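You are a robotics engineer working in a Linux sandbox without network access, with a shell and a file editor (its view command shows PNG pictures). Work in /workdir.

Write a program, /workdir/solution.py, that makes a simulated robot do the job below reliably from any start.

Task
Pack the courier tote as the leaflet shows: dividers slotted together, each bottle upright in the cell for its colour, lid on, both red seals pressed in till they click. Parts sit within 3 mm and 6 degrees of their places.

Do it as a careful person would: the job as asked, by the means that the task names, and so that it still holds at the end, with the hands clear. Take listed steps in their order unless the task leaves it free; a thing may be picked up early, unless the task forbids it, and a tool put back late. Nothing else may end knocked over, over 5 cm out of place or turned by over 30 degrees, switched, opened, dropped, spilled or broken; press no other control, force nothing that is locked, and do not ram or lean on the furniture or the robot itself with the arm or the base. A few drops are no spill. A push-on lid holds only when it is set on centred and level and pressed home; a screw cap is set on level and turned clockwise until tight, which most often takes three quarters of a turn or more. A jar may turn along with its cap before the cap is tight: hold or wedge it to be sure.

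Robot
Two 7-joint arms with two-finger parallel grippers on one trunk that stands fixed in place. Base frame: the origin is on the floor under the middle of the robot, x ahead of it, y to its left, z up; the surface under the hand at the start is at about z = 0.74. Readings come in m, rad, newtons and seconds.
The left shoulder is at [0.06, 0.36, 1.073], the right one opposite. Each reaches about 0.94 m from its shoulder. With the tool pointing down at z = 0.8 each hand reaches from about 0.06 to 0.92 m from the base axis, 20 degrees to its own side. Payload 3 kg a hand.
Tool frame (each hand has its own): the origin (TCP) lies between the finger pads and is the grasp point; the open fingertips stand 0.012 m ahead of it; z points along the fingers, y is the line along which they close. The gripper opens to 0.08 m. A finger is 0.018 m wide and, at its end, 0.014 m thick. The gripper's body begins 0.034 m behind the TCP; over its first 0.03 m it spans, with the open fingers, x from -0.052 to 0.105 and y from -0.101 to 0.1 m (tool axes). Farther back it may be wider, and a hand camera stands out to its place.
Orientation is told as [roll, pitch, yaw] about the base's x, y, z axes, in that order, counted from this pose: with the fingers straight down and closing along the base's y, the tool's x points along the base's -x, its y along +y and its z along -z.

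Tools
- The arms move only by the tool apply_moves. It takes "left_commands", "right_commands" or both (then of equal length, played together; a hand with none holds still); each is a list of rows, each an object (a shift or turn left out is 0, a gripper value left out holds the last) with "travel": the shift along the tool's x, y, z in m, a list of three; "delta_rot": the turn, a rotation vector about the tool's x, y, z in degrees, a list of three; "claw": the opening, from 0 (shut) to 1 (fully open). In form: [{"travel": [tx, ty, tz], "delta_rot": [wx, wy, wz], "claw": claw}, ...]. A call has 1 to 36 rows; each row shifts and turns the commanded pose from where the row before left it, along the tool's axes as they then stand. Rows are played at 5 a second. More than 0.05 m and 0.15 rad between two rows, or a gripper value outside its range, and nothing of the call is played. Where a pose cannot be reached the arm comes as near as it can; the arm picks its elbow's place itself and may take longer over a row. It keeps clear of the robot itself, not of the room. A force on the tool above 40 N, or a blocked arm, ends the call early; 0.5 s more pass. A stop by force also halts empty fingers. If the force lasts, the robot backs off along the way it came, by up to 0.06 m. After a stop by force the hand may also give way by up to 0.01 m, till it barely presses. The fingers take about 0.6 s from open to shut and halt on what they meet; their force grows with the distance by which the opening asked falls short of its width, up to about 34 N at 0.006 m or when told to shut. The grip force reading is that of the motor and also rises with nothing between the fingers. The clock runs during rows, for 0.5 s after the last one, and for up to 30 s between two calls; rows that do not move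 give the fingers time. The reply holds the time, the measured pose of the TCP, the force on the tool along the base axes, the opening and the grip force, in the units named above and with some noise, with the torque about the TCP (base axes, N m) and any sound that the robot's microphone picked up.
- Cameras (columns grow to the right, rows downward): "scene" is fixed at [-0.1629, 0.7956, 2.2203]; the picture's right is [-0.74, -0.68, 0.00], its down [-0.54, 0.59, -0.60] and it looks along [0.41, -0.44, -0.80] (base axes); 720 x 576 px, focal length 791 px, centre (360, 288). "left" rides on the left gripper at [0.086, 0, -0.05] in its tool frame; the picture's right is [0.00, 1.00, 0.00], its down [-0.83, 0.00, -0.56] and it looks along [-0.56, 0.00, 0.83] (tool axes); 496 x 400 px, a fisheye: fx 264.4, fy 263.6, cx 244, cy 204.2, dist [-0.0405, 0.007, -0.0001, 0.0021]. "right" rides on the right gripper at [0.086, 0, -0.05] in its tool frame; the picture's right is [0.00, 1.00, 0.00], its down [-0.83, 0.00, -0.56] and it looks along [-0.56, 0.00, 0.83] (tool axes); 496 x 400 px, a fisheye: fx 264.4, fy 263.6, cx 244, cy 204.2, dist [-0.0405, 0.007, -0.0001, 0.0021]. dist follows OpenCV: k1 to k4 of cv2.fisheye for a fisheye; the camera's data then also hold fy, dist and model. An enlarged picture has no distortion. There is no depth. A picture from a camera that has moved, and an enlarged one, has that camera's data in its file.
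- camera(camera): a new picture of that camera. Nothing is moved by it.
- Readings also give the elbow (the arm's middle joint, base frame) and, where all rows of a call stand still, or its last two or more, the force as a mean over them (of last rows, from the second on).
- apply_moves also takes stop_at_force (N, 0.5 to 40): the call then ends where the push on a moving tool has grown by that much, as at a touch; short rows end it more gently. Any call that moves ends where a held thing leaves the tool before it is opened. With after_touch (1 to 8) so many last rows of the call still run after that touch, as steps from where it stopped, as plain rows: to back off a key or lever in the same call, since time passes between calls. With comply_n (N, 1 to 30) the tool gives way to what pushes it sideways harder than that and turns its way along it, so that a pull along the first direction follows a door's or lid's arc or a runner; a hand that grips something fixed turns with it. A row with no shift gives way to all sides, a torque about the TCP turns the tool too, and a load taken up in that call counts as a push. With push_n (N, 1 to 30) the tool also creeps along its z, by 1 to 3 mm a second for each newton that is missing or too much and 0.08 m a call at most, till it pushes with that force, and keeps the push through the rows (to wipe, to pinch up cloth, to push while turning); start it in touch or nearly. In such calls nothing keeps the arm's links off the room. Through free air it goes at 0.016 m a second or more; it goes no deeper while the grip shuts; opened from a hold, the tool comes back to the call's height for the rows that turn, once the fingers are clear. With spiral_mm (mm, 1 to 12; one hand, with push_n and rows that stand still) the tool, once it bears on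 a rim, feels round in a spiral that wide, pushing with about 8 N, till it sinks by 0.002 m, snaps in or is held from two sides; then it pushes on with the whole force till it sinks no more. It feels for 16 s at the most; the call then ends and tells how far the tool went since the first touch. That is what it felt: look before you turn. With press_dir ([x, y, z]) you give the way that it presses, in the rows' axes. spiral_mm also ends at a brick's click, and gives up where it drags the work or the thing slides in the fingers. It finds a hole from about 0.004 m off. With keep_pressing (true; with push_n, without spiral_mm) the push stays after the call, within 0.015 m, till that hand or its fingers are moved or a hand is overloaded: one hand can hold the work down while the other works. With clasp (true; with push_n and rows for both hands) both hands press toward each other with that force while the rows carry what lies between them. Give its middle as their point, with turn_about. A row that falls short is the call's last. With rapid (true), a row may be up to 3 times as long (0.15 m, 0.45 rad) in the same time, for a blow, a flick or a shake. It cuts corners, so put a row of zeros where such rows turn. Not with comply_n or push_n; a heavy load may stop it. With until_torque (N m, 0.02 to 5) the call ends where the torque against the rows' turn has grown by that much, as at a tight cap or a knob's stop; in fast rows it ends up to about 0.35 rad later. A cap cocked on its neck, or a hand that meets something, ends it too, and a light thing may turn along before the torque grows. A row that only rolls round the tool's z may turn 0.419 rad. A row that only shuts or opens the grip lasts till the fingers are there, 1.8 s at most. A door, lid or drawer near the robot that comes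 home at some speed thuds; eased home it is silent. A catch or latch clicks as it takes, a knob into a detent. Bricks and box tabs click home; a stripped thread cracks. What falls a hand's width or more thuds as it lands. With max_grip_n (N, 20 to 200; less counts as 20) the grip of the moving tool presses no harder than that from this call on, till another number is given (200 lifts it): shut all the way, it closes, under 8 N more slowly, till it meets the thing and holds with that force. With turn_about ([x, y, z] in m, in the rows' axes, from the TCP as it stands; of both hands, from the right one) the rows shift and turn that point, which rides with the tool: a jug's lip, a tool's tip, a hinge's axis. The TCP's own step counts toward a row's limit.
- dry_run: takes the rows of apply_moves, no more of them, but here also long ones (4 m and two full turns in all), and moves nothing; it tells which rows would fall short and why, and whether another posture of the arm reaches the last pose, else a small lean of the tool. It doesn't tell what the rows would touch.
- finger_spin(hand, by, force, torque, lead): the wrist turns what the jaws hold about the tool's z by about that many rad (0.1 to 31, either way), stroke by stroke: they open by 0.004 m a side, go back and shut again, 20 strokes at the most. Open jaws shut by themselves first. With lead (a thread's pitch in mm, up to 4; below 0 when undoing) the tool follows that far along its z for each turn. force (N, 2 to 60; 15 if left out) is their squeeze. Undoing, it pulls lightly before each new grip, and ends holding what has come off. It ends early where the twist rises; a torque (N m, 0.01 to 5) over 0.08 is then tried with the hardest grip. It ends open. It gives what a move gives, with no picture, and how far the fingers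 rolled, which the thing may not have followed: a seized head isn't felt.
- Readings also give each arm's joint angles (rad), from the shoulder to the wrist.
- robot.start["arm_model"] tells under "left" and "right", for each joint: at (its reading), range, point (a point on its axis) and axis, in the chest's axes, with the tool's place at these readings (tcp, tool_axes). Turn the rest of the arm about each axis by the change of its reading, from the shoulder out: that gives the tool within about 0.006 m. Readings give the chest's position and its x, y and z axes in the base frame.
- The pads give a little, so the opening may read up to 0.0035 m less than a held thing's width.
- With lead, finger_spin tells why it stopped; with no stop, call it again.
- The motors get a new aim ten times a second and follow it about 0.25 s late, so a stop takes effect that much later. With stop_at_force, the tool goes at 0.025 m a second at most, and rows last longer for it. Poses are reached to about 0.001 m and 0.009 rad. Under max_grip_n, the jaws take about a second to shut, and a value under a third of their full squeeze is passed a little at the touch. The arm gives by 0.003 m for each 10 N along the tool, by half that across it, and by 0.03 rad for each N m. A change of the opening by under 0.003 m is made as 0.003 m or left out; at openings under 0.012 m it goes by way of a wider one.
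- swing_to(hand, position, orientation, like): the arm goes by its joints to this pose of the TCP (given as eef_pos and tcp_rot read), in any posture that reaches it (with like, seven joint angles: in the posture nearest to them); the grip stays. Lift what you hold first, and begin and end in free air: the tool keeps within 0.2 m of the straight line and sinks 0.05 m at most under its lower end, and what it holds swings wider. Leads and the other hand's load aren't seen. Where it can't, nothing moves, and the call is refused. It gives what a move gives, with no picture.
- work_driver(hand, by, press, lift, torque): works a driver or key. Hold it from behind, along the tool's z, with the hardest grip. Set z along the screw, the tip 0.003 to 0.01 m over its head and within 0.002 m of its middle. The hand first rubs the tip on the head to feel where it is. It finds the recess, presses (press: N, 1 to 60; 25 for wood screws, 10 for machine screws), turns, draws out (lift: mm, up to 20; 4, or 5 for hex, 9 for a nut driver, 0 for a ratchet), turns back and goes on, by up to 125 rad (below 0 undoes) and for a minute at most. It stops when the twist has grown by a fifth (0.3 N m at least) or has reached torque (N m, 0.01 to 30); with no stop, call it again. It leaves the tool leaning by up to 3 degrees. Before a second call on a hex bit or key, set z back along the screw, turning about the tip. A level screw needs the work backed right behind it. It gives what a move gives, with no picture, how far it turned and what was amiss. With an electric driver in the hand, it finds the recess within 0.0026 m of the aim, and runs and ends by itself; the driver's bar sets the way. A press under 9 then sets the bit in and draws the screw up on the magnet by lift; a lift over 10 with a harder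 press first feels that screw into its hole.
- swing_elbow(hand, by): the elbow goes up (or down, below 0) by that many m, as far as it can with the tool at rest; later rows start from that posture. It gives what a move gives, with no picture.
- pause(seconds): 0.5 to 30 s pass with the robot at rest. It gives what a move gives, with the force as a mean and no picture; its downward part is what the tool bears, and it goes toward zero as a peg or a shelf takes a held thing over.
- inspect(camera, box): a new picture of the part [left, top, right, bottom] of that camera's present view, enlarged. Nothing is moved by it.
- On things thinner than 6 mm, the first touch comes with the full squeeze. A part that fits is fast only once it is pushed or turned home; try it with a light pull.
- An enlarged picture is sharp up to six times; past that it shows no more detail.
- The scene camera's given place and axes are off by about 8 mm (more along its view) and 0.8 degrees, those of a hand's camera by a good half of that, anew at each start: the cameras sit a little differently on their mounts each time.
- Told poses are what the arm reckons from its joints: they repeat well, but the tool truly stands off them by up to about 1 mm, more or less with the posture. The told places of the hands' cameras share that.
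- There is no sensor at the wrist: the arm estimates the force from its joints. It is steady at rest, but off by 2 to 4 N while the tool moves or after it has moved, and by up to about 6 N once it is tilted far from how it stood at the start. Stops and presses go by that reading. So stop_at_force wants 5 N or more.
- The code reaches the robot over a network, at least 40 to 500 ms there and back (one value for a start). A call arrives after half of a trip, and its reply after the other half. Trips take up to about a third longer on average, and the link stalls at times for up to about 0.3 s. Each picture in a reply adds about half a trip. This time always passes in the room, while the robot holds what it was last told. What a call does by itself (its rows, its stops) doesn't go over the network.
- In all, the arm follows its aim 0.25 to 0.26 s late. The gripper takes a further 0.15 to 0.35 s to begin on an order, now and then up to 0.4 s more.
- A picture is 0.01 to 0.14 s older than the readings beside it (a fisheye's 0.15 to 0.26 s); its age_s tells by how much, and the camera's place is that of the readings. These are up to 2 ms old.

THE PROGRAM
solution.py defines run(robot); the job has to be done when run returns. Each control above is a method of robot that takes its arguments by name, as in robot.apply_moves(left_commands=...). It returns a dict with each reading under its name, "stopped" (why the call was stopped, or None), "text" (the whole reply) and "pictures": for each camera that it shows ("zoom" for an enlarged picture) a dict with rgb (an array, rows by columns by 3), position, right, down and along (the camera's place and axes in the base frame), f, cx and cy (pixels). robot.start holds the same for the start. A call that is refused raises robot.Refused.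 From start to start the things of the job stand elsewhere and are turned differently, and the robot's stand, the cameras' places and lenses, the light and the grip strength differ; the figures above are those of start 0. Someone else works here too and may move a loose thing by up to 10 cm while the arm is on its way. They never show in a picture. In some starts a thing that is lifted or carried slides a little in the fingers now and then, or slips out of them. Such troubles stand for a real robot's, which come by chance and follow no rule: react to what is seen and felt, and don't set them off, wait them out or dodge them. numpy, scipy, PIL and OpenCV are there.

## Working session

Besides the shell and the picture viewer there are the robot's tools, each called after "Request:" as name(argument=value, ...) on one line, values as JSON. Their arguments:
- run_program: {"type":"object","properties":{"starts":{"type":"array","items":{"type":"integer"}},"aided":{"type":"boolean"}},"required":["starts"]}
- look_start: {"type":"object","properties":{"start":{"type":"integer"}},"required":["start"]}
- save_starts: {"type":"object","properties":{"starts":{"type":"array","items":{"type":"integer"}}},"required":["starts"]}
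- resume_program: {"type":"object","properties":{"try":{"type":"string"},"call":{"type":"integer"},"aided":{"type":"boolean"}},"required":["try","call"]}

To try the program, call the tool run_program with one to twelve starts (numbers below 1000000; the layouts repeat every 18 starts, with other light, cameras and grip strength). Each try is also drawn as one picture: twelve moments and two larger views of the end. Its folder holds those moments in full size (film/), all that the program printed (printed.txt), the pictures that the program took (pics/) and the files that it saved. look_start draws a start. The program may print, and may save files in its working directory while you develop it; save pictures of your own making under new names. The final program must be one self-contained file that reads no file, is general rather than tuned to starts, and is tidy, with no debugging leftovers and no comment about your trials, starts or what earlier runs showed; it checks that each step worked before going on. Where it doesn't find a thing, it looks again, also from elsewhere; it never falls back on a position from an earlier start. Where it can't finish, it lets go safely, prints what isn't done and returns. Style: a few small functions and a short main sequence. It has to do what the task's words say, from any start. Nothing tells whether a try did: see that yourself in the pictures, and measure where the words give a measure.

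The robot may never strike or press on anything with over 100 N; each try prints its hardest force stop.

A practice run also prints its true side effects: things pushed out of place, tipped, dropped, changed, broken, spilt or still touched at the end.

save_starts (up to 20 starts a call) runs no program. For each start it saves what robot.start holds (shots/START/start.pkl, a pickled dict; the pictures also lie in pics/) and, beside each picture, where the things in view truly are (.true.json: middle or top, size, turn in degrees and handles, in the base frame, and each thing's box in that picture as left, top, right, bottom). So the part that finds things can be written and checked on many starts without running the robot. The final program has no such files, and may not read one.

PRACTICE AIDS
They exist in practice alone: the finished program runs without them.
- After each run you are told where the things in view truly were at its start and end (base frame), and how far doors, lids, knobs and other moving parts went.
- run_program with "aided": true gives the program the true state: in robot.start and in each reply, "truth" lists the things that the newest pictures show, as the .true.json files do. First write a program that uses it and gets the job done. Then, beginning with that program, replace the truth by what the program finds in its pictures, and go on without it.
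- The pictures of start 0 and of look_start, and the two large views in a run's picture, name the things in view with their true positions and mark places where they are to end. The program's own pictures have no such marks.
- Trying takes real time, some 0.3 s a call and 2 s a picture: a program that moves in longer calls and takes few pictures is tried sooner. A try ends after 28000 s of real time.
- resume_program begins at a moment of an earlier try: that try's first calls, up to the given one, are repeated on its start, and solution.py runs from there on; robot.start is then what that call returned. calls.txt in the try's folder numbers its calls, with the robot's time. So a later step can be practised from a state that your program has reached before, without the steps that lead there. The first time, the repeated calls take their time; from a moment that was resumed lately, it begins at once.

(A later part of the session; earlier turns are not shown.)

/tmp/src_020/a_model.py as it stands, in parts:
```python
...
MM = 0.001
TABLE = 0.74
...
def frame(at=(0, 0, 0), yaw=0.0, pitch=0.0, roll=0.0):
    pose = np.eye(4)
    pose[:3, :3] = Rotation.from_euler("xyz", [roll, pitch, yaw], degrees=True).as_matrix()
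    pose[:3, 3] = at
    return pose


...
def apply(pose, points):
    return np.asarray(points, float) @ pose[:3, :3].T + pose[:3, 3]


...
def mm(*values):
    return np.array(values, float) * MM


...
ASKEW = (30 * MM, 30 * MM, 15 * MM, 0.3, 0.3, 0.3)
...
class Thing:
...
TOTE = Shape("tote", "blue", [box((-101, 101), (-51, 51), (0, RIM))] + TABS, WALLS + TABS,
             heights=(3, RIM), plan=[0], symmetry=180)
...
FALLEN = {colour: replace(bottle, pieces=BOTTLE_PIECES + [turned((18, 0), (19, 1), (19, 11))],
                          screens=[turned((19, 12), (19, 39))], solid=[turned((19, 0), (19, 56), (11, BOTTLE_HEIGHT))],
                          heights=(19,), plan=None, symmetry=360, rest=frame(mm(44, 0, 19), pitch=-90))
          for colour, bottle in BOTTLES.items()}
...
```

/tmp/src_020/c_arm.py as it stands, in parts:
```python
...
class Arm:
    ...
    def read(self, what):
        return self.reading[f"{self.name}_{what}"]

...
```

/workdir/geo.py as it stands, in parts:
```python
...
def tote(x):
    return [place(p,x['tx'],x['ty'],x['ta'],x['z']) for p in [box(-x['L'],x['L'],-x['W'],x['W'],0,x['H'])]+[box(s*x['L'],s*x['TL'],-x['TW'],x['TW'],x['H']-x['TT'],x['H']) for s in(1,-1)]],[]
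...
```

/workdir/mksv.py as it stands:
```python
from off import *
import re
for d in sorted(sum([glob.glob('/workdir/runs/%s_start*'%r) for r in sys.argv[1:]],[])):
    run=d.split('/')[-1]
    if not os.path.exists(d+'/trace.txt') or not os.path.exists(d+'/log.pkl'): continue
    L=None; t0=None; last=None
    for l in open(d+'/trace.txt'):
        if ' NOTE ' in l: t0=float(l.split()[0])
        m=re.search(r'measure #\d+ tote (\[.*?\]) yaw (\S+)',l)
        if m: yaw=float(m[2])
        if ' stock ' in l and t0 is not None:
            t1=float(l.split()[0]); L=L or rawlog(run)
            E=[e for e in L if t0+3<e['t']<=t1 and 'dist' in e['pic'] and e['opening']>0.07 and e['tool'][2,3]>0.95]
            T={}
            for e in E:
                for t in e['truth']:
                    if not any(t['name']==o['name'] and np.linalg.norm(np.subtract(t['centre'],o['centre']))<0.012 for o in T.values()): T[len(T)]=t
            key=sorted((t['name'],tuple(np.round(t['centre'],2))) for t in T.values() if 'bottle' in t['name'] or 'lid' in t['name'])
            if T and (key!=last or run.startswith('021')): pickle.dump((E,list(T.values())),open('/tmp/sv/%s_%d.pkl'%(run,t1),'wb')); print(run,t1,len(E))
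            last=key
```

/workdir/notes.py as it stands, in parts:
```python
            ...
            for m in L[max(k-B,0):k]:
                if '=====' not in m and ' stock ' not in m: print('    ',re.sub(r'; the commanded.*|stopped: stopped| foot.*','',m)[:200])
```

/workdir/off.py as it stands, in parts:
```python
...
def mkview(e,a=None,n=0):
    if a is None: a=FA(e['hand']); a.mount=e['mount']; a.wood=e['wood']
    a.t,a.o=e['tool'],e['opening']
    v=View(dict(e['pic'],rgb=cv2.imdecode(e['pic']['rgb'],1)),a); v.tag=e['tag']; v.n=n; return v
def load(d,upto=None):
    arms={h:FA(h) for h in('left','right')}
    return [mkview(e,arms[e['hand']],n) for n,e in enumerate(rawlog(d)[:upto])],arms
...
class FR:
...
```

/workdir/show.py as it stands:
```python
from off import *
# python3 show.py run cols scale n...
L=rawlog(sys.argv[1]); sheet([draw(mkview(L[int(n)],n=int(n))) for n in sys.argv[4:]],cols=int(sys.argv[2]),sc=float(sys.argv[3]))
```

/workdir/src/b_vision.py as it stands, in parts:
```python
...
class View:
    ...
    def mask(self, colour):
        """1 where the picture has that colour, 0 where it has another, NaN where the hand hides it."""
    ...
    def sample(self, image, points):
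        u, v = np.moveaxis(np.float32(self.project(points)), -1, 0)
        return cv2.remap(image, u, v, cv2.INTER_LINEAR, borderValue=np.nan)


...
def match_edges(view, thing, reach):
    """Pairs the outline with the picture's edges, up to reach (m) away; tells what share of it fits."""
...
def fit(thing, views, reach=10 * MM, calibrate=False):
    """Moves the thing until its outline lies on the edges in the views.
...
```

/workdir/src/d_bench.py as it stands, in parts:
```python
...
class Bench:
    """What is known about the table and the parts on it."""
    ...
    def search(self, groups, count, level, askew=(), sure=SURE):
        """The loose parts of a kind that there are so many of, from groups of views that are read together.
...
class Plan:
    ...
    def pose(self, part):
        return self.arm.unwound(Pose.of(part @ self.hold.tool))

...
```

Request:
resume_program(try="021_start55", call=525, aided=true)

```text
start 55: the program ran to its end; ended at 3495 s after 1667 calls; force stops 0; side effects: none; picture: runs/022_start55/film.png
truly, at the start (base frame, m): courier tote middle [0.608, -0.04, 0.789], turned 103.0 degrees; long divider middle [0.583, 0.222, 0.775], turned -105.0 degrees; short divider middle [0.455, 0.256, 0.775], turned -105.0 degrees; short divider middle [0.498, 0.245, 0.775], turned -105.0 degrees; short divider middle [0.54, 0.233, 0.775], turned -105.0 degrees; green bottle middle [0.817, -0.341, 0.783], turned 121.0 degrees; green bottle middle [0.783, -0.243, 0.783], turned 61.0 degrees; orange bottle middle [0.518, -0.376, 0.783], turned -9.0 degrees; orange bottle middle [0.602, -0.232, 0.783], turned 149.0 degrees; purple bottle middle [0.417, -0.283, 0.783], turned 61.0 degrees; purple bottle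 middle [0.439, 0.022, 0.783], turned 94.0 degrees; pink bottle middle [0.697, -0.253, 0.783], turned -97.0 degrees; pink bottle middle [0.349, -0.083, 0.783], turned -97.0 degrees; tote lid middle [0.755, -0.03, 0.753], turned -90.0 degrees; red seal middle [0.714, 0.333, 0.748], turned 172.0 degrees; red seal middle [0.745, 0.159, 0.748], turned -84.0 degrees
truly, at the end (base frame, m): courier tote middle [0.609, -0.04, 0.789], turned 104.0 degrees; long divider middle [0.609, -0.04, 0.774], turned -76.0 degrees; short divider middle [0.597, 0.008, 0.774], turned -166.0 degrees; short divider middle [0.608, -0.04, 0.774], turned -166.0 degrees; short divider middle [0.621, -0.089, 0.774], turned -166.0 degrees; green bottle middle [0.566, 0.027, 0.787], turned -90.0 degrees; green bottle middle [0.655, -0.109, 0.787], turned -149.0 degrees; orange bottle middle [0.582, -0.055, 0.823], turned -114.0 degrees; orange bottle middle [0.64, -0.056, 0.787], turned 163.0 degrees; purple bottle middle [0.615, -0.095, 0.824], turned -45.0 degrees; purple bottle middle [0.628, -0.009, 0.787], turned 63.0 degrees; pink bottle middle [0.615, 0.039, 0.787], turned -38.0 degrees; pink bottle middle [0.349, -0.083, 0.783], turned -97.0 degrees; tote lid middle [0.755, -0.03, 0.753], turned -90.0 degrees; red seal middle [0.714, 0.333, 0.748], turned 172.0 degrees; red seal middle [0.745, 0.159, 0.748], turned -84.0 degrees
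Starting this step over: the orange bottle is not where it was.
Starting this step over: the orange bottle is not where it was.
Starting this step over: the hand met something on its way to the orange bottle.
Starting this step over: the orange bottle is not where it was.
Starting this step over: no hand can bring the orange bottle to its place.
Starting this step over: the orange bottle is not where it was.
Starting this step over: the orange bottle is not where it was.
Starting this step over: the hand met something on its way to the orange bottle.
Starting this step over: the orange bottle is not where it was.
Starting this step over: the hand met something on its way to the orange bottle.
Starting this step over: the hand met something on its way to the orange bottle.
Starting this step over: test drop.
Starting this step over: test drop.
Starting this step over: the purple bottle is not where it was.
Starting this step over: test drop.
Starting this step over: the purple bottle is not where it was.
Starting this step over: no hand can bring the purple bottle to its place.
Starting this step over: the hand met something on its way to the purple bottle.
Starting this step over: the purple bottle is not where it was.
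Starting this step over: no hand can bring the purple bottle to its place.
Starting this step over: no hand can bring the purple bottle to its place.
Starting this step over: the purple bottle is not where it was.
Starting this step over: the purple bottle is not where it was.
Not done: bottle, bottle, check of the cells, lid, seal, seal
sim 3495 s, cpu 752 s, 1667 calls, 833 views
```

```bash
cd /workdir && grep -v -E "joints|swung" runs/022_start55/trace.txt | sed -E "s/stock .*(\('(orange|purple) bottle[^)]*\)).*/stock \1/; s/; the commanded.*//; s/stopped: stopped//" | cut -c1-215 | head -135
```

```text
 939.7 stock ('orange bottle', [0.571, -0.007, 0.808], 0.55)
 939.7 ===== call 63 pack_bottle ()
 939.7 cell orange [0.025 0.025]
 955.6 measure #33 tote [608.9, -40.1, 740.0] yaw 103.67 moved [0.2, 0.3, 0.0] -0.04 seen 0.74 TRUE courier tote [608.0, -40.0, 789.0] yaw 104.0 tilt 0 z [0.74, 0.838]
 955.6 measure #33 orange bottle [571.3, -4.2, 744.0] yaw -0.04 moved [-0.3, 2.1, 0.0] 0.00 seen 0.16 TRUE orange bottle [587.0, -54.0, 822.0] yaw -119.0 tilt 55 z [0.776, 0.868]
 955.6 NOTE the orange bottle is not where it was
1028.9 stock ('orange bottle', [0.572, -0.007, 0.808], 0.58)
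1028.9 ===== call 129 pack_bottle ()
1028.9 cell orange [0.025 0.025]
1046.4 measure #70 tote [608.9, -40.2, 740.0] yaw 103.66 moved [0.1, 0.2, 0.0] -0.07 seen 0.74 TRUE courier tote [608.0, -40.0, 789.0] yaw 104.0 tilt 0 z [0.74, 0.838]
1046.4 measure #70 orange bottle [571.8, -4.2, 744.0] yaw -0.07 moved [-0.3, 2.7, 0.0] 0.00 seen 0.16 TRUE orange bottle [587.0, -54.0, 822.0] yaw -119.0 tilt 55 z [0.776, 0.868]
1046.4 NOTE the orange bottle is not where it was
1121.0 stock ('orange bottle', [0.581, -0.03, 0.808], 0.52)
1121.0 ===== call 197 pack_bottle ()
1121.0 cell orange [0.025 0.025]
1143.2 measure #109 tote [609.0, -40.0, 740.0] yaw 103.67 moved [0.3, 0.5, 0.0] -0.06 seen 0.75 TRUE courier tote [608.0, -40.0, 789.0] yaw 104.0 tilt 0 z [0.74, 0.838]
1143.2 measure #109 orange bottle [581.4, -24.3, 744.0] yaw -0.06 moved [-0.2, 5.2, 0.0] 0.00 seen 0.53 TRUE orange bottle [639.0, -58.0, 787.0] yaw 163.0 tilt 0 z [0.744, 0.831]
1143.2 off_centre [-2.5  2.7  0. ]
1146.2 measure #110 tote [609.0, -39.9, 740.0] yaw 103.66 moved [-0.0, 0.1, 0.0] -0.00 seen 0.76 TRUE courier tote [608.0, -40.0, 789.0] yaw 104.0 tilt 0 z [0.74, 0.838]
1146.2 measure #110 orange bottle [581.6, -24.2, 744.0] yaw -0.07 moved [0.3, 0.1, 0.0] 0.00 seen 0.53 TRUE orange bottle [639.0, -58.0, 787.0] yaw 163.0 tilt 0 z [0.744, 0.831]
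1146.2 off_centre [-2.8  2.7  0. ]
1146.2 plan left orange bottle score 4.10 [581.6, -24.2, 833.0] y-150.1 p0.0 r0.0 -> [581.6, -24.2, 833.0] y-150.1 p0.0 r0.0
1154.0 measure #111 tote [608.7, -40.3, 740.0] yaw 103.59 moved [-0.3, -0.4, 0.0] -0.07 seen 0.98 TRUE courier tote [608.0, -40.0, 789.0] yaw 104.0 tilt 0 z [0.74, 0.838]
1160.3   call 210 apply_moves  in row 4 (left hand): the force on the tool changed by as much as was asked
1160.3 NOTE the hand met something on its way to the orange bottle
1235.5 stock ('orange bottle', [0.57, -0.003, 0.808], 0.53)
1235.5 ===== call 272 pack_bottle ()
1235.5 cell orange [0.025 0.025]
1253.8 measure #145 tote [609.2, -40.3, 740.0] yaw 103.69 moved [0.5, 0.4, 0.0] -0.05 seen 0.75 TRUE courier tote [609.0, -40.0, 789.0] yaw 104.0 tilt 0 z [0.74, 0.838]
1253.8 measure #145 orange bottle [569.8, -5.2, 744.0] yaw -0.05 moved [-0.5, -2.2, 0.0] 0.00 seen 0.12 TRUE orange bottle [587.0, -54.0, 821.0] yaw -120.0 tilt 58 z [0.776, 0.866]
1253.8 NOTE the orange bottle is not where it was
1326.6 stock ('orange bottle', [0.59, -0.056, 0.818], 0.9)
1326.6 ===== call 334 pack_bottle ()
1326.6 NOTE no hand can bring the orange bottle to its place
1423.1 stock ('orange bottle', [0.573, -0.004, 0.808], 0.58)
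1423.1 ===== call 392 pack_bottle ()
1423.1 cell orange [0.025 0.025]
1439.5 measure #209 tote [609.2, -40.4, 740.0] yaw 103.72 moved [0.4, 0.3, 0.0] -0.03 seen 0.76 TRUE courier tote [609.0, -40.0, 789.0] yaw 104.0 tilt 0 z [0.74, 0.838]
1439.5 measure #209 orange bottle [573.5, -4.5, 744.0] yaw -0.03 moved [0.1, -1.1, 0.0] 0.00 seen 0.12 TRUE orange bottle [587.0, -54.0, 821.0] yaw -120.0 tilt 58 z [0.776, 0.866]
1439.5 NOTE the orange bottle is not where it was
1512.2 stock ('orange bottle', [0.572, -0.007, 0.808], 0.6)
1512.2 ===== call 458 pack_bottle ()
1512.2 cell orange [0.025 0.025]
1527.7 measure #246 tote [609.3, -40.1, 740.0] yaw 103.66 moved [0.5, 0.5, 0.0] -0.07 seen 0.75 TRUE courier tote [609.0, -40.0, 789.0] yaw 104.0 tilt 0 z [0.74, 0.838]
1527.7 measure #246 orange bottle [573.8, -3.9, 744.0] yaw -0.07 moved [1.3, 2.4, 0.0] 0.00 seen 0.12 TRUE orange bottle [587.0, -54.0, 821.0] yaw -120.0 tilt 58 z [0.776, 0.866]
1527.7 NOTE the orange bottle is not where it was
1607.8 stock ('orange bottle', [0.574, -0.013, 0.811], 0.57)
1607.8 ===== call 523 pack_bottle ()
1607.8 cell orange [0.025 0.025]
1623.9 measure #281 tote [609.1, -40.3, 740.0] yaw 103.68 moved [0.4, 0.4, 0.0] -0.07 seen 0.75 TRUE courier tote [609.0, -40.0, 789.0] yaw 104.0 tilt 0 z [0.74, 0.838]
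1623.9 measure #281 orange bottle [580.9, -23.1, 747.7] yaw -0.07 moved [6.3, -10.9, 0.0] 0.00 seen 0.38 TRUE orange bottle [640.0, -58.0, 787.0] yaw 163.0 tilt 0 z [0.744, 0.831]
1623.9 off_centre [-2.   1.2 -3.7]
1626.9 measure #282 tote [609.2, -40.3, 740.0] yaw 103.68 moved [0.0, -0.1, 0.0] -0.00 seen 0.75 TRUE courier tote [609.0, -40.0, 789.0] yaw 104.0 tilt 0 z [0.74, 0.838]
1626.9 measure #282 orange bottle [580.8, -23.1, 747.7] yaw -0.07 moved [-0.1, 0.1, 0.0] 0.00 seen 0.38 TRUE orange bottle [640.0, -58.0, 787.0] yaw 163.0 tilt 0 z [0.744, 0.831]
1626.9 off_centre [-1.8  1.1 -3.7]
1626.9 plan left orange bottle score 4.00 [580.8, -23.1, 836.7] y-0.1 p0.0 r0.0 -> [580.8, -23.1, 836.7] y-15.1 p0.0 r0.0
1632.4 measure #283 tote [609.0, -40.2, 740.0] yaw 103.64 moved [-0.2, 0.1, 0.0] -0.04 seen 0.98 TRUE courier tote [609.0, -40.0, 789.0] yaw 104.0 tilt 0 z [0.74, 0.838]
1638.7   call 536 apply_moves  in row 4 (left hand): the force on the tool changed by as much as was asked
1638.7 NOTE the hand met something on its way to the orange bottle
1719.3 stock ('orange bottle', [0.682, -0.078, 0.804], 0.54)
1719.3 ===== call 602 pack_bottle ()
1719.3 cell orange [0.025 0.025]
1719.3 plan right orange bottle score 2.85 [686.7, -77.1, 829.0] y15.0 p0.0 r0.0 -> [582.9, -19.9, 833.0] y28.8 p0.0 r0.0
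1747.6 measure #320 orange bottle [681.9, -78.4, 740.0] yaw 0.00 moved [0.0, 0.0, 0.0] 0.00 seen 0.00 TRUE orange bottle [640.0, -58.0, 787.0] yaw 163.0 tilt 0 z [0.744, 0.831]
1747.6 NOTE the orange bottle is not where it was
1816.1 stock ('orange bottle', [0.578, -0.024, 0.808], 0.59)
1816.1 ===== call 665 pack_bottle ()
1816.1 cell orange [0.025 0.025]
1839.8 measure #353 tote [609.1, -40.0, 740.0] yaw 103.66 moved [0.2, 0.4, 0.0] -0.09 seen 0.76 TRUE courier tote [609.0, -40.0, 789.0] yaw 104.0 tilt 0 z [0.74, 0.838]
1839.8 measure #353 orange bottle [580.5, -22.2, 744.0] yaw -0.09 moved [2.4, 1.0, 0.0] 0.00 seen 0.38 TRUE orange bottle [640.0, -58.0, 787.0] yaw 163.0 tilt 0 z [0.744, 0.831]
1839.8 off_centre [-1.7  0.6  0. ]
1842.8 measure #354 tote [609.1, -40.2, 740.0] yaw 103.69 moved [0.1, -0.2, 0.0] 0.02 seen 0.74 TRUE courier tote [609.0, -40.0, 789.0] yaw 104.0 tilt 0 z [0.74, 0.838]
1842.8 measure #354 orange bottle [581.6, -22.3, 744.0] yaw -0.07 moved [1.0, 0.1, 0.0] 0.00 seen 0.34 TRUE orange bottle [640.0, -58.0, 787.0] yaw 163.0 tilt 0 z [0.744, 0.831]
1842.8 off_centre [-2.7  0.5  0. ]
1842.8 plan right orange bottle score 3.93 [581.6, -22.3, 833.0] y14.9 p0.0 r0.0 -> [581.6, -22.3, 833.0] y14.9 p0.0 r0.0
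1854.3 measure #355 tote [608.9, -40.3, 740.0] yaw 103.83 moved [-0.3, -0.1, 0.0] 0.14 seen 0.98 TRUE courier tote [609.0, -40.0, 789.0] yaw 104.0 tilt 0 z [0.74, 0.838]
1860.9   call 679 apply_moves  in row 3 (right hand): the force on the tool changed by as much as was asked
1860.9 NOTE the hand met something on its way to the orange bottle
1933.5 stock ('orange bottle', [0.58, -0.023, 0.808], 0.58)
1933.5 ===== call 738 pack_bottle ()
1933.5 cell orange [0.025 0.025]
1954.3 measure #387 tote [609.1, -40.3, 740.0] yaw 103.69 moved [0.2, 0.3, 0.0] -0.07 seen 0.77 TRUE courier tote [609.0, -40.0, 789.0] yaw 104.0 tilt 0 z [0.74, 0.838]
1954.3 measure #387 orange bottle [581.6, -22.3, 744.0] yaw -0.07 moved [1.8, 0.3, 0.0] 0.00 seen 0.38 TRUE orange bottle [640.0, -58.0, 787.0] yaw 163.0 tilt 0 z [0.744, 0.831]
1954.3 off_centre [-2.7  0.4  0. ]
1957.3 measure #388 tote [608.8, -40.5, 740.0] yaw 103.67 moved [-0.3, -0.2, 0.0] -0.02 seen 0.75 TRUE courier tote [609.0, -40.0, 789.0] yaw 104.0 tilt 0 z [0.74, 0.838]
1957.3 measure #388 orange bottle [581.4, -22.4, 744.0] yaw -0.09 moved [0.1, 0.1, 0.0] 0.00 seen 0.44 TRUE orange bottle [640.0, -58.0, 787.0] yaw 163.0 tilt 0 z [0.744, 0.831]
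1957.3 off_centre [-2.8  0.4  0. ]
1957.3 plan left orange bottle score 3.83 [581.4, -22.4, 833.0] y-180.1 p0.0 r0.0 -> [581.4, -22.4, 833.0] y-180.1 p0.0 r0.0
1965.7 measure #389 tote [609.1, -40.6, 740.0] yaw 103.61 moved [0.3, -0.2, 0.0] -0.06 seen 0.97 TRUE courier tote [609.0, -40.0, 789.0] yaw 104.0 tilt 0 z [0.74, 0.838]
1972.3   call 751 apply_moves  in row 3 (left hand): the force on the tool changed by as much as was asked
1972.3 NOTE the hand met something on its way to the orange bottle
2049.1 stock ('orange bottle', [0.579, -0.024, 0.808], 0.65)
2049.1 ===== call 812 pack_bottle ()
2049.1 cell orange [0.025 0.025]
2071.4 measure #422 tote [609.3, -40.3, 740.0] yaw 103.72 moved [0.2, 0.7, 0.0] -0.03 seen 0.75 TRUE courier tote [609.0, -40.0, 789.0] yaw 104.0 tilt 0 z [0.74, 0.838]
2071.4 measure #422 orange bottle [581.6, -22.4, 744.0] yaw -0.03 moved [2.8, 1.1, 0.0] 0.00 seen 0.41 TRUE orange bottle [640.0, -58.0, 787.0] yaw 163.0 tilt 0 z [0.744, 0.831]
2071.4 off_centre [-2.5  0.4  0. ]
2075.1 measure #423 tote [609.4, -40.6, 740.0] yaw 103.71 moved [0.1, -0.3, 0.0] -0.01 seen 0.76 TRUE courier tote [609.0, -40.0, 789.0] yaw 104.0 tilt 0 z [0.74, 0.838]
2075.1 measure #423 orange bottle [581.1, -22.8, 744.0] yaw -0.04 moved [-0.6, -0.1, 0.0] 0.00 seen 0.34 TRUE orange bottle [640.0, -58.0, 787.0] yaw 163.0 tilt 0 z [0.744, 0.831]
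2075.1 off_centre [-1.9  0.5  0. ]
2075.1 ===== call 818 pack_bottle ()
2075.1 cell purple [-0.025  0.025]
2075.1 plan left purple bottle score 4.24 [417.4, -283.6, 829.0] y-165.0 p0.0 r0.0 -> [591.0, -70.8, 833.0] y-151.3 p0.0 r0.0
2083.5 measure #424 purple bottle [417.6, -282.9, 740.0] yaw 0.00 moved [0.1, 0.7, 0.0] 0.00 seen 0.93 TRUE purple bottle [417.0, -283.0, 783.0] yaw 61.0 tilt 0 z [0.74, 0.827]
2089.7 measure #425 purple bottle [417.5, -282.9, 740.0] yaw 0.00 moved [-0.0, -0.0, 0.0] 0.00 seen 0.94 TRUE purple bottle [417.0, -283.0, 783.0] yaw 61.0 tilt 0 z [0.74, 0.827]
2096.0 gripped #426 [417.4, -282.8, 829.4] y-165.0 p0.3 r0.0 w 20.7 expect [417.4, -282.8, 803.5] top 827.0 TRUE purple bottle [417.0, -283.0, 783.0] yaw 61.0 tilt 0 z [0.74, 0.827]
2103.9 ##### dropped 60 -50 0.01
2103.9 NOTE test drop
2186.2 stock ('purple bottle', [0.676, 0.079, 0.759], 0.8)
2186.2 ===== call 903 pack_bottle ()
2186.2 cell purple [-0.025  0.025]
2186.2 plan left purple bottle score 4.68 [711.1, 92.1, 762.0] y-164.1 p0.0 r0.0 -> [460.0, -241.0, 762.0] y-90.0 p0.0 r0.0
2216.1 measure #465 purple bottle [635.8, 70.6, 759.0] yaw -163.64 moved [0.7, 0.2, 0.0] 0.44 seen 0.81 TRUE purple bottle [676.0, 83.0, 760.0] yaw -74.0 tilt 89 z [0.734, 0.785]
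2222.4 measure #466 purple bottle [635.8, 70.7, 759.0] yaw -163.69 moved [-0.1, 0.0, 0.0] -0.04 seen 0.72 TRUE purple bottle [676.0, 83.0, 760.0] yaw -74.0 tilt 89 z [0.734, 0.785]
2228.9 gripped #467 [711.5, 92.7, 761.5] y-163.5 p-0.2 r0.0 w 20.7 expect [676.4, 78.8, 758.9] top 777.9 TRUE purple bottle [676.0, 83.0, 760.0] yaw -74.0 tilt 89 z [0.734, 0.785]
2238.0 brought #468 [459.2, -240.0, 809.6] y-90.5 p-0.1 r0.2 w 20.7 expect [458.7, -275.4, 806.9] top 826.0 TRUE purple bottle [459.0, -277.0, 808.0] yaw 0.0 tilt 89 z [0.782, 0.833]
2244.2 lowered off [0.2, -0.1, 0.0] [-0.18, 0.06, 0.0] F [0.5, 0.1, 0.7]
2248.0 plan right purple bottle score 4.25 [460.0, -237.9, 761.1] y90.0 p45.0 r-0.0 -> [461.1, -229.8, 822.1] y120.0 p-45.0 r0.0
2265.9 measure #469 purple bottle [461.1, -320.6, 759.0] yaw -90.38 moved [1.1, -0.6, 0.0] -0.38 seen 0.85 TRUE purple bottle [461.0, -278.0, 759.0] yaw -1.0 tilt 90 z [0.734, 0.784]
2271.8 measure #470 purple bottle [461.1, -320.6, 759.0] yaw -90.37 moved [0.1, -0.0, 0.0] 0.02 seen 0.84 TRUE purple bottle [461.0, -278.0, 759.0] yaw -1.0 tilt 90 z [0.734, 0.784]
2278.1 gripped #471 [461.3, -237.7, 761.6] y89.8 p45.1 r0.3 w 21.0 expect [460.9, -277.1, 759.0] top 778.0 TRUE purple bottle [461.0, -278.0, 759.0] yaw 0.0 tilt 90 z [0.733, 0.784]
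2287.3 brought #472 [461.3, -230.3, 872.8] y120.3 p-44.8 r-0.2 w 21.0 expect [460.2, -228.1, 833.4] top 876.9 TRUE purple bottle [460.0, -228.0, 832.0] yaw 54.0 tilt 0 z [0.788, 0.875]
2293.5   call 949 apply_moves  in row 5 (right hand): the force on the tool changed by as much as was asked
2293.5 lowered off [-0.0, -0.8, 1.6] [-0.02, -0.18, 0.11] F [-1.5, 0.7, 1.4]
2296.9 plan left purple bottle score 3.94 [460.0, -228.0, 829.0] y-60.0 p0.0 r0.0 -> [590.8, -71.1, 833.0] y-151.3 p0.0 r0.0
2310.3 measure #473 purple bottle [459.9, -228.6, 740.0] yaw -60.00 moved [-0.1, -0.6, 0.0] 0.00 seen 0.95 TRUE purple bottle [460.0, -229.0, 783.0] yaw 54.0 tilt 0 z [0.74, 0.827]
2316.6 measure #474 purple bottle [460.0, -228.5, 740.0] yaw -60.00 moved [0.1, 0.1, 0.0] 0.00 seen 0.94 TRUE purple bottle [460.0, -229.0, 783.0] yaw 54.0 tilt 0 z [0.74, 0.827]
2323.2 gripped #475 [459.5, -229.2, 828.8] y-59.9 p0.2 r0.0 w 20.7 expect [459.3, -228.9, 803.5] top 827.0 TRUE purple bottle [460.0, -229.0, 784.0] yaw 54.0 tilt 0 z [0.74, 0.827]
2332.1 ##### dropped 112 25 0.0
2332.1 NOTE test drop
2412.5 stock ('purple bottle', [0.579, 0.088, 0.874], 0.57)
2412.5 ===== call 1036 pack_bottle ()
2412.5 cell purple [-0.025  0.025]
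2412.5 plan left purple bottle score 4.87 [575.9, 86.9, 880.2] y-107.5 p-11.2 r-12.5 -> [460.0, -228.0, 762.0] y-135.0 p0.0 r0.0
2447.7 measure #513 purple bottle [606.7, 157.8, 974.0] yaw 65.83 moved [18.6, 30.2, 105.3] -6.64 seen 0.07 TRUE purple bottle [560.0, 61.0, 881.0] yaw -37.0 tilt 0 z [0.838, 0.925]
```

```bash
cd /workdir && grep -v -E "joints|swung" runs/022_start55/trace.txt | sed -E "s/stock .*(\('(orange|purple) bottle[^)]*\)).*/stock \1/; s/; the commanded.*//; s/stopped: stopped//" | cut -c1-215 | tail -n +136 | grep -v -E "measure.* tote|=====|cell " | head -60; python3 show.py 022_start55 4 0.75 33 110 111 283 513 $(python3 -c "print(*range(826,829))")
```

```text
2447.7 NOTE the purple bottle is not where it was
2525.4 stock ('purple bottle', [0.56, 0.061, 0.902], 1.04)
2525.4 plan left purple bottle score 4.40 [560.0, 60.6, 927.1] y-135.0 p0.1 r-0.0 -> [460.0, -228.0, 829.0] y-150.0 p0.0 r0.0
2560.2 measure #547 purple bottle [560.8, 61.2, 839.6] yaw 0.00 moved [0.7, 0.5, 1.6] 0.00 seen 0.98 TRUE purple bottle [560.0, 61.0, 881.0] yaw -37.0 tilt 0 z [0.838, 0.925]
2566.4 measure #548 purple bottle [560.8, 61.2, 838.6] yaw -0.00 moved [0.0, 0.0, -1.0] -0.00 seen 0.99 TRUE purple bottle [560.0, 61.0, 881.0] yaw -37.0 tilt 0 z [0.838, 0.925]
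2573.1 gripped #549 [560.7, 61.2, 927.1] y-135.0 p0.5 r-0.1 w 20.7 expect [560.5, 61.1, 902.1] top 925.7 TRUE purple bottle [560.0, 61.0, 882.0] yaw -37.0 tilt 0 z [0.838, 0.925]
2581.0 brought #550 [461.0, -228.2, 879.1] y-149.8 p0.2 r0.2 w 20.7 expect [460.7, -228.5, 854.1] top 877.6 TRUE purple bottle [460.0, -229.0, 833.0] yaw -52.0 tilt 0 z [0.79, 0.877]
2587.4 lowered off [0.4, -0.3, 0.6] [-0.0, -0.03, 0.11] F [-1.7, -1.8, 1.8]
2590.8 plan left purple bottle score 4.24 [460.0, -228.0, 829.0] y-150.0 p0.0 r0.0 -> [590.6, -71.1, 833.0] y-151.2 p0.0 r0.0
2596.1 measure #551 purple bottle [459.9, -228.9, 740.0] yaw -150.00 moved [-0.1, -0.9, 0.0] 0.00 seen 0.94 TRUE purple bottle [460.0, -229.0, 783.0] yaw -52.0 tilt 0 z [0.74, 0.827]
2602.3 measure #552 purple bottle [459.9, -228.9, 740.0] yaw -150.00 moved [0.0, 0.0, 0.0] 0.00 seen 0.94 TRUE purple bottle [460.0, -229.0, 783.0] yaw -52.0 tilt 0 z [0.74, 0.827]
2608.7 gripped #553 [459.9, -229.1, 828.9] y-150.1 p0.2 r0.2 w 20.7 expect [460.1, -229.2, 803.5] top 827.0 TRUE purple bottle [460.0, -229.0, 784.0] yaw -52.0 tilt 0 z [0.74, 0.827]
2615.8 ##### dropped -55 40 0.0
2615.8 NOTE test drop
2698.0 stock ('purple bottle', [0.635, -0.113, 0.805], 0.61)
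2698.0 plan right purple bottle score 2.70 [610.6, -93.2, 833.1] y145.8 p-18.4 r5.5 -> [496.0, -276.0, 761.8] y-0.0 p20.0 r0.0
2736.8 measure #588 purple bottle [690.4, -116.7, 821.2] yaw 53.19 moved [31.0, 13.2, 39.8] 89.81 seen 0.13 TRUE purple bottle [615.0, -94.0, 824.0] yaw -41.0 tilt 65 z [0.782, 0.867]
2736.8 NOTE the purple bottle is not where it was
2806.8 stock ('purple bottle', [0.615, -0.079, 0.829], 0.94)
2806.8 NOTE no hand can bring the purple bottle to its place
2909.5 stock ('purple bottle', [0.611, -0.096, 0.82], 0.83)
2909.5 plan left purple bottle score 3.58 [622.5, -63.3, 842.5] y-107.8 p6.2 r7.3 -> [460.0, -240.0, 761.8] y-90.0 p-20.0 r0.0
2944.5 measure #658 purple bottle [604.6, -131.3, 805.5] yaw -105.04 moved [-0.1, 0.4, 0.6] -0.07 seen 0.84 TRUE purple bottle [615.0, -94.0, 824.0] yaw -41.0 tilt 65 z [0.782, 0.867]
2950.8 measure #659 purple bottle [604.7, -132.1, 806.0] yaw -104.82 moved [0.1, -0.8, 0.6] 0.22 seen 0.87 TRUE purple bottle [615.0, -94.0, 824.0] yaw -41.0 tilt 65 z [0.782, 0.867]
2953.2   call 1341 apply_moves  in row 5 (left hand): the force on the tool changed by as much as was asked
2953.2 NOTE the hand met something on its way to the purple bottle
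3031.2 stock ('purple bottle', [0.619, -0.095, 0.818], 0.59)
3031.2 plan left purple bottle score 3.81 [618.9, -95.3, 843.1] y-165.0 p0.0 r0.0 -> [460.0, -228.0, 829.0] y-150.0 p0.0 r0.0
3054.6 measure #696 purple bottle [611.6, -94.2, 754.1] yaw 0.00 moved [-7.3, 1.1, 0.0] 0.00 seen 0.45 TRUE purple bottle [615.0, -95.0, 824.0] yaw -45.0 tilt 63 z [0.78, 0.868]
3060.8 measure #697 purple bottle [611.6, -94.2, 754.1] yaw 0.00 moved [0.0, -0.0, 0.0] 0.00 seen 0.28 TRUE purple bottle [615.0, -95.0, 824.0] yaw -45.0 tilt 63 z [0.78, 0.868]
3060.8 NOTE the purple bottle is not where it was
3135.9 stock ('purple bottle', [0.603, -0.095, 0.833], 0.66)
3135.9 NOTE no hand can bring the purple bottle to its place
3236.4 stock ('purple bottle', [0.617, -0.081, 0.829], 0.94)
3236.4 NOTE no hand can bring the purple bottle to its place
3345.0 stock ('purple bottle', [0.63, -0.117, 0.804], 0.9)
3345.0 plan left purple bottle score 2.24 [607.9, -92.6, 831.4] y-50.8 p16.2 r4.9 -> [460.0, -240.0, 761.8] y-90.0 p-20.0 r0.0
3379.4 measure #793 purple bottle [642.7, -125.4, 804.2] yaw -47.46 moved [-6.9, 14.3, 22.2] 1.26 seen 0.17 TRUE purple bottle [615.0, -95.0, 824.0] yaw -45.0 tilt 63 z [0.78, 0.868]
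3379.4 NOTE the purple bottle is not where it was
3452.4 stock ('purple bottle', [0.617, -0.047, 0.858], 0.5)
3452.4 plan left purple bottle score 4.87 [620.8, -29.8, 868.0] y-109.6 p27.4 r-7.3 -> [460.0, -251.0, 762.0] y-90.0 p0.0 r0.0
3487.3 measure #830 purple bottle [611.5, -12.0, 874.4] yaw 99.98 moved [-15.1, 0.6, 0.3] 29.58 seen 0.16 TRUE purple bottle [628.0, -9.0, 787.0] yaw 63.0 tilt 0 z [0.744, 0.831]
3487.3 NOTE the purple bottle is not where it was
```

View /workdir/v/a.png

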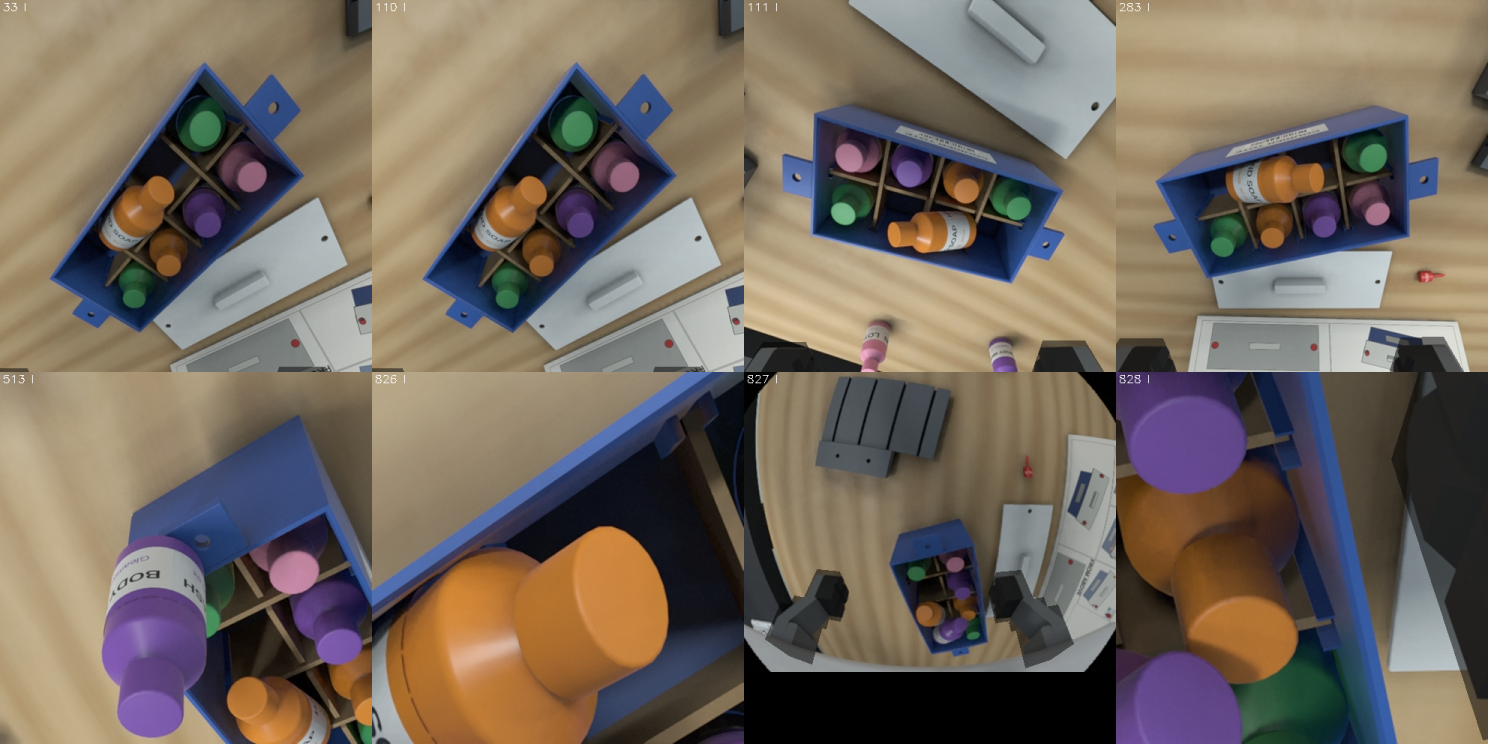

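```bash
cd /workdir && python3 - <<'E'
import glob,re
for d in sorted(glob.glob('runs/01[0145]_start*/trace.txt'))+sorted(glob.glob('runs/00[89]_start*/trace.txt')):
    L=open(d).read().split('\n'); g=None; n=0
    for k,l in enumerate(L):
        if ' gripped ' in l: g=l; n+=1; ph='lift/travel'
        if ' brought ' in l: ph='brought'
        if 'left the tool' in l and g:
            m=re.search(r'TRUE (.*?) \[',g)
            print(d[5:16],'grip',n,m and m[1],'dt %.1f'%(float(l.split()[0])-float(g.split()[0])),ph,re.search(r'row \d+',l)[0] if 'row' in l else '', re.findall(r"\['.*",l))
E
grep -h -A12 "gripped.*bottle" runs/015_start55/trace.txt | grep -E "gripped|brought|lowered" | cut -c1-70 | head -12
```

```text
010_start25 grip 6 purple bottle dt 2.8 lift/travel row 4 []
010_start29 grip 10 orange bottle dt 2.8 lift/travel row 4 []
010_start30 grip 11 purple bottle dt 3.6 lift/travel row 4 ["['heard: thud']"]
010_start35 grip 11 purple bottle dt 8.2 lift/travel row 10 ["['heard: thud']"]
010_start35 grip 11 purple bottle dt 8.2 lift/travel row 10 []
011_start20 grip 8 green bottle dt 4.1 lift/travel row 4 []
011_start20 grip 11 orange bottle dt 5.6 lift/travel row 3 ["['heard: thud']"]
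011_start23 grip 12 purple bottle dt 2.9 lift/travel row 5 []
011_start25 grip 6 purple bottle dt 1.4 lift/travel row 5 []
011_start29 grip 13 tote lid dt 3.1 lift/travel row 4 []
011_start30 grip 12 pink bottle dt 2.0 lift/travel row 5 []
011_start35 grip 5 pink bottle dt 3.6 lift/travel row 4 []
011_start35 grip 8 orange bottle dt 3.5 lift/travel row 4 []
011_start35 grip 11 green bottle dt 3.7 lift/travel row 3 []
014_start24 grip 7 orange bottle dt 3.2 lift/travel row 4 []
014_start37 grip 7 orange bottle dt 2.7 lift/travel row 4 []
014_start37 grip 10 green bottle dt 5.1 lift/travel row 6 ["['heard: thud']"]
014_start40 grip 6 purple bottle dt 5.5 lift/travel row 3 ["['heard: thud']"]
014_start40 grip 10 green bottle dt 4.0 lift/travel row 4 ["['heard: thud']"]
014_start40 grip 11 green bottle dt 3.7 lift/travel row 4 []
014_start40 grip 16 pink bottle dt 3.7 lift/travel row 4 []
014_start44 grip 7 orange bottle dt 4.6 lift/travel row 4 ["['heard: thud']"]
014_start51 grip 5 pink bottle dt 3.1 lift/travel row 4 []
015_start36 grip 16 red seal dt 20.7 lift/travel row 12 ["['heard: thud, thud']"]
015_start37 grip 11 purple bottle dt 3.0 lift/travel row 4 ["['heard: thud']"]
015_start40 grip 10 green bottle dt 2.2 lift/travel row 5 []
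015_start40 grip 22 red seal dt 8.8 lift/travel row 20 ["['heard: thud']"]
015_start44 grip 12 pink bottle dt 2.8 lift/travel row 4 []
015_start44 grip 13 pink bottle dt 3.0 lift/travel row 4 []
015_start51 grip 7 orange bottle dt 3.2 lift/travel row 4 ["['heard: thud']"]
015_start51 grip 13 pink bottle dt 3.1 lift/travel row 4 []
015_start52 grip 5 pink bottle dt 1.7 lift/travel row 5 []
 325.1 gripped #40 [691.8, -253.7, 829.2] y-0.2 p-0.2 r0.3 w 20.7 expe
 333.2 brought #42 [612.8, 32.9, 948.4] y58.3 p-0.4 r0.1 w 20.7 expect
 345.3 lowered off [0.0, 0.3, -0.1] [-0.13, 0.06, -0.23] F [0.2, 1.2, 
 370.9 gripped #46 [440.1, 21.5, 828.6] y44.6 p0.1 r-0.3 w 20.7 expect
 378.4 brought #48 [628.0, -9.2, 948.4] y14.0 p-0.1 r0.1 w 20.7 expect
 390.9 lowered off [1.1, 0.5, 0.3] [0.01, 0.05, 0.23] F [-1.6, 0.1, 5.
 416.8 gripped #52 [602.1, -232.8, 828.6] y0.0 p0.1 r0.3 w 20.7 expect
 423.9 brought #54 [638.6, -58.6, 948.0] y13.8 p-0.1 r0.0 w 20.7 expec
 436.4 lowered off [0.4, 0.2, -0.3] [-0.05, 0.0, -0.0] F [-1.2, 0.1, 5
 462.2 gripped #58 [787.3, -243.6, 829.9] y-0.3 p-0.1 r-0.5 w 20.7 exp
 472.2 brought #60 [645.7, -105.9, 949.3] y148.6 p-0.3 r-0.2 w 20.7 ex
 485.0 lowered off [0.2, 0.1, -0.3] [-0.01, -0.0, -0.23] F [0.1, -1.7,
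```

```bash
cd /workdir && python3 - <<'E'
import re
s=open('mksv.py').read().replace("run.startswith('021')","run>'021'"); open('mksv.py','w').write(s)
E
python3 mksv.py 022 | wc -l
cat > t39.py <<'E'
from tstock import *
def tumbled(b,views,shape):
    grid=apply(b.tote.pose,mm(*product(range(-130,131,4),range(-70,71,4),range(96,170,4))))
    shown=np.array([view.sample(view.mask(shape.colour),grid.reshape(66,-1,3)).ravel() for view in views])
    votes=np.nansum(shown,0)/np.maximum(np.isfinite(shown).sum(0),3)
    blob=grid[votes>0.85]
    if len(blob)<5: return len(blob),[]
    c=blob.mean(0)
    gs=[Thing(shape,frame(c,yaw,-tilt)@frame(mm(0,0,-58)),spread=ASKEW) for yaw in range(0,360,45) for tilt in (20,60,90)]
    return len(blob),sorted((fit(fit(g,views,16*MM),views,5*MM) for g in gs),key=lambda t:-t.seen)
def two(f):
    E,T=pickle.load(open(f,'rb')); odd=[t for t in T if 'bottle' in t['name'] and t['centre'][2]>0.8]; out=[]
    vs=[mkview(e) for e in E]; b=Bench(FR(55)); t=next(t for t in T if 'courier' in t['name']); b.tote=Thing(TOTE,frame((*t['centre'][:2],TABLE),t['yaw']))
    for o in odd[-1:]:
        t0=time.time(); c=o['name'].split()[0]; n,r=tumbled(b,vs,FALLEN[c]); out.append('%s %s tilt %s n=%d %.0fs'%(c,o['centre'],o['tilt'],n,time.time()-t0))
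        for th in r[:6]: out.append('   err %.1f tilt %.0f seen %.2f all %.2f'%(1000*np.linalg.norm(apply(th.pose,mm(0,0,43.5))-o['centre']),np.degrees(np.arccos(th.pose[2,2])),th.seen,np.mean([match_edges(v,th,1.5*MM)[1] for v in vs])))
    return f,out
if __name__=='__main__':
    cv2.setNumThreads(1)
    with Pool(2) as p:
        for f,o in p.imap(two,[f for t in sys.argv[1:] for f in glob.glob('/tmp/sv/02*_%s.pkl'%t)]):
            if o: print(f[8:-4],'\n'.join(o),flush=True)
E
time OMP_NUM_THREADS=1 python3 t39.py 933 939 1121 1719 2412 2698 3031 3135
```

```text
22
021_start55_933 orange [0.606, -0.082, 0.847] tilt 0 n=632 14s
   err 1.3 tilt 1 seen 0.86 all 0.49
   err 1.3 tilt 1 seen 0.86 all 0.49
   err 1.3 tilt 1 seen 0.86 all 0.49
   err 1.3 tilt 1 seen 0.86 all 0.48
   err 1.4 tilt 1 seen 0.86 all 0.49
   err 1.3 tilt 1 seen 0.85 all 0.49
022_start55_1121 orange [0.587, -0.054, 0.822] tilt 55 n=211 14s
   err 0.5 tilt 55 seen 0.93 all 0.58
   err 0.5 tilt 55 seen 0.91 all 0.58
   err 0.5 tilt 55 seen 0.91 all 0.58
   err 0.6 tilt 54 seen 0.90 all 0.57
   err 0.5 tilt 54 seen 0.90 all 0.57
   err 0.5 tilt 54 seen 0.89 all 0.57
022_start55_1719 orange [0.587, -0.054, 0.821] tilt 62 n=151 16s
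   err 7.4 tilt 6 seen 0.96 all 0.26
   err 0.3 tilt 61 seen 0.94 all 0.57
   err 0.3 tilt 61 seen 0.93 all 0.56
   err 0.4 tilt 61 seen 0.93 all 0.56
   err 0.3 tilt 61 seen 0.93 all 0.56
   err 0.4 tilt 61 seen 0.93 all 0.56
022_start55_2412 purple [0.56, 0.061, 0.881] tilt 0 n=692 14s
   err 1.1 tilt 0 seen 0.86 all 0.46
   err 1.1 tilt 0 seen 0.84 all 0.47
   err 1.1 tilt 0 seen 0.84 all 0.46
   err 0.7 tilt 1 seen 0.84 all 0.46
   err 1.2 tilt 0 seen 0.83 all 0.47
   err 0.9 tilt 1 seen 0.82 all 0.47
022_start55_2698 purple [0.615, -0.094, 0.824] tilt 65 n=295 15s
   err 0.4 tilt 64 seen 0.87 all 0.65
   err 0.3 tilt 64 seen 0.85 all 0.65
   err 0.2 tilt 64 seen 0.85 all 0.66
   err 0.4 tilt 64 seen 0.84 all 0.66
   err 0.4 tilt 64 seen 0.84 all 0.64
   err 2.1 tilt 38 seen 0.72 all 0.28
022_start55_3031 purple [0.616, -0.094, 0.825] tilt 65 n=339 15s
   err 4.5 tilt 21 seen 0.87 all 0.34
   err 2.0 tilt 61 seen 0.81 all 0.58
   err 2.0 tilt 61 seen 0.80 all 0.58
   err 1.8 tilt 61 seen 0.79 all 0.58
   err 2.0 tilt 61 seen 0.79 all 0.57
   err 2.1 tilt 61 seen 0.79 all 0.57
022_start55_3135 purple [0.615, -0.095, 0.824] tilt 63 n=340 14s
   err 0.6 tilt 62 seen 0.85 all 0.62
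   err 0.4 tilt 62 seen 0.83 all 0.62
   err 0.5 tilt 62 seen 0.81 all 0.62
   err 0.5 tilt 62 seen 0.80 all 0.62
   err 0.5 tilt 62 seen 0.80 all 0.62
   err 19.8 tilt 34 seen 0.72 all 0.36
real	1m0.459s
user	1m45.435s
sys	0m0.310s
```

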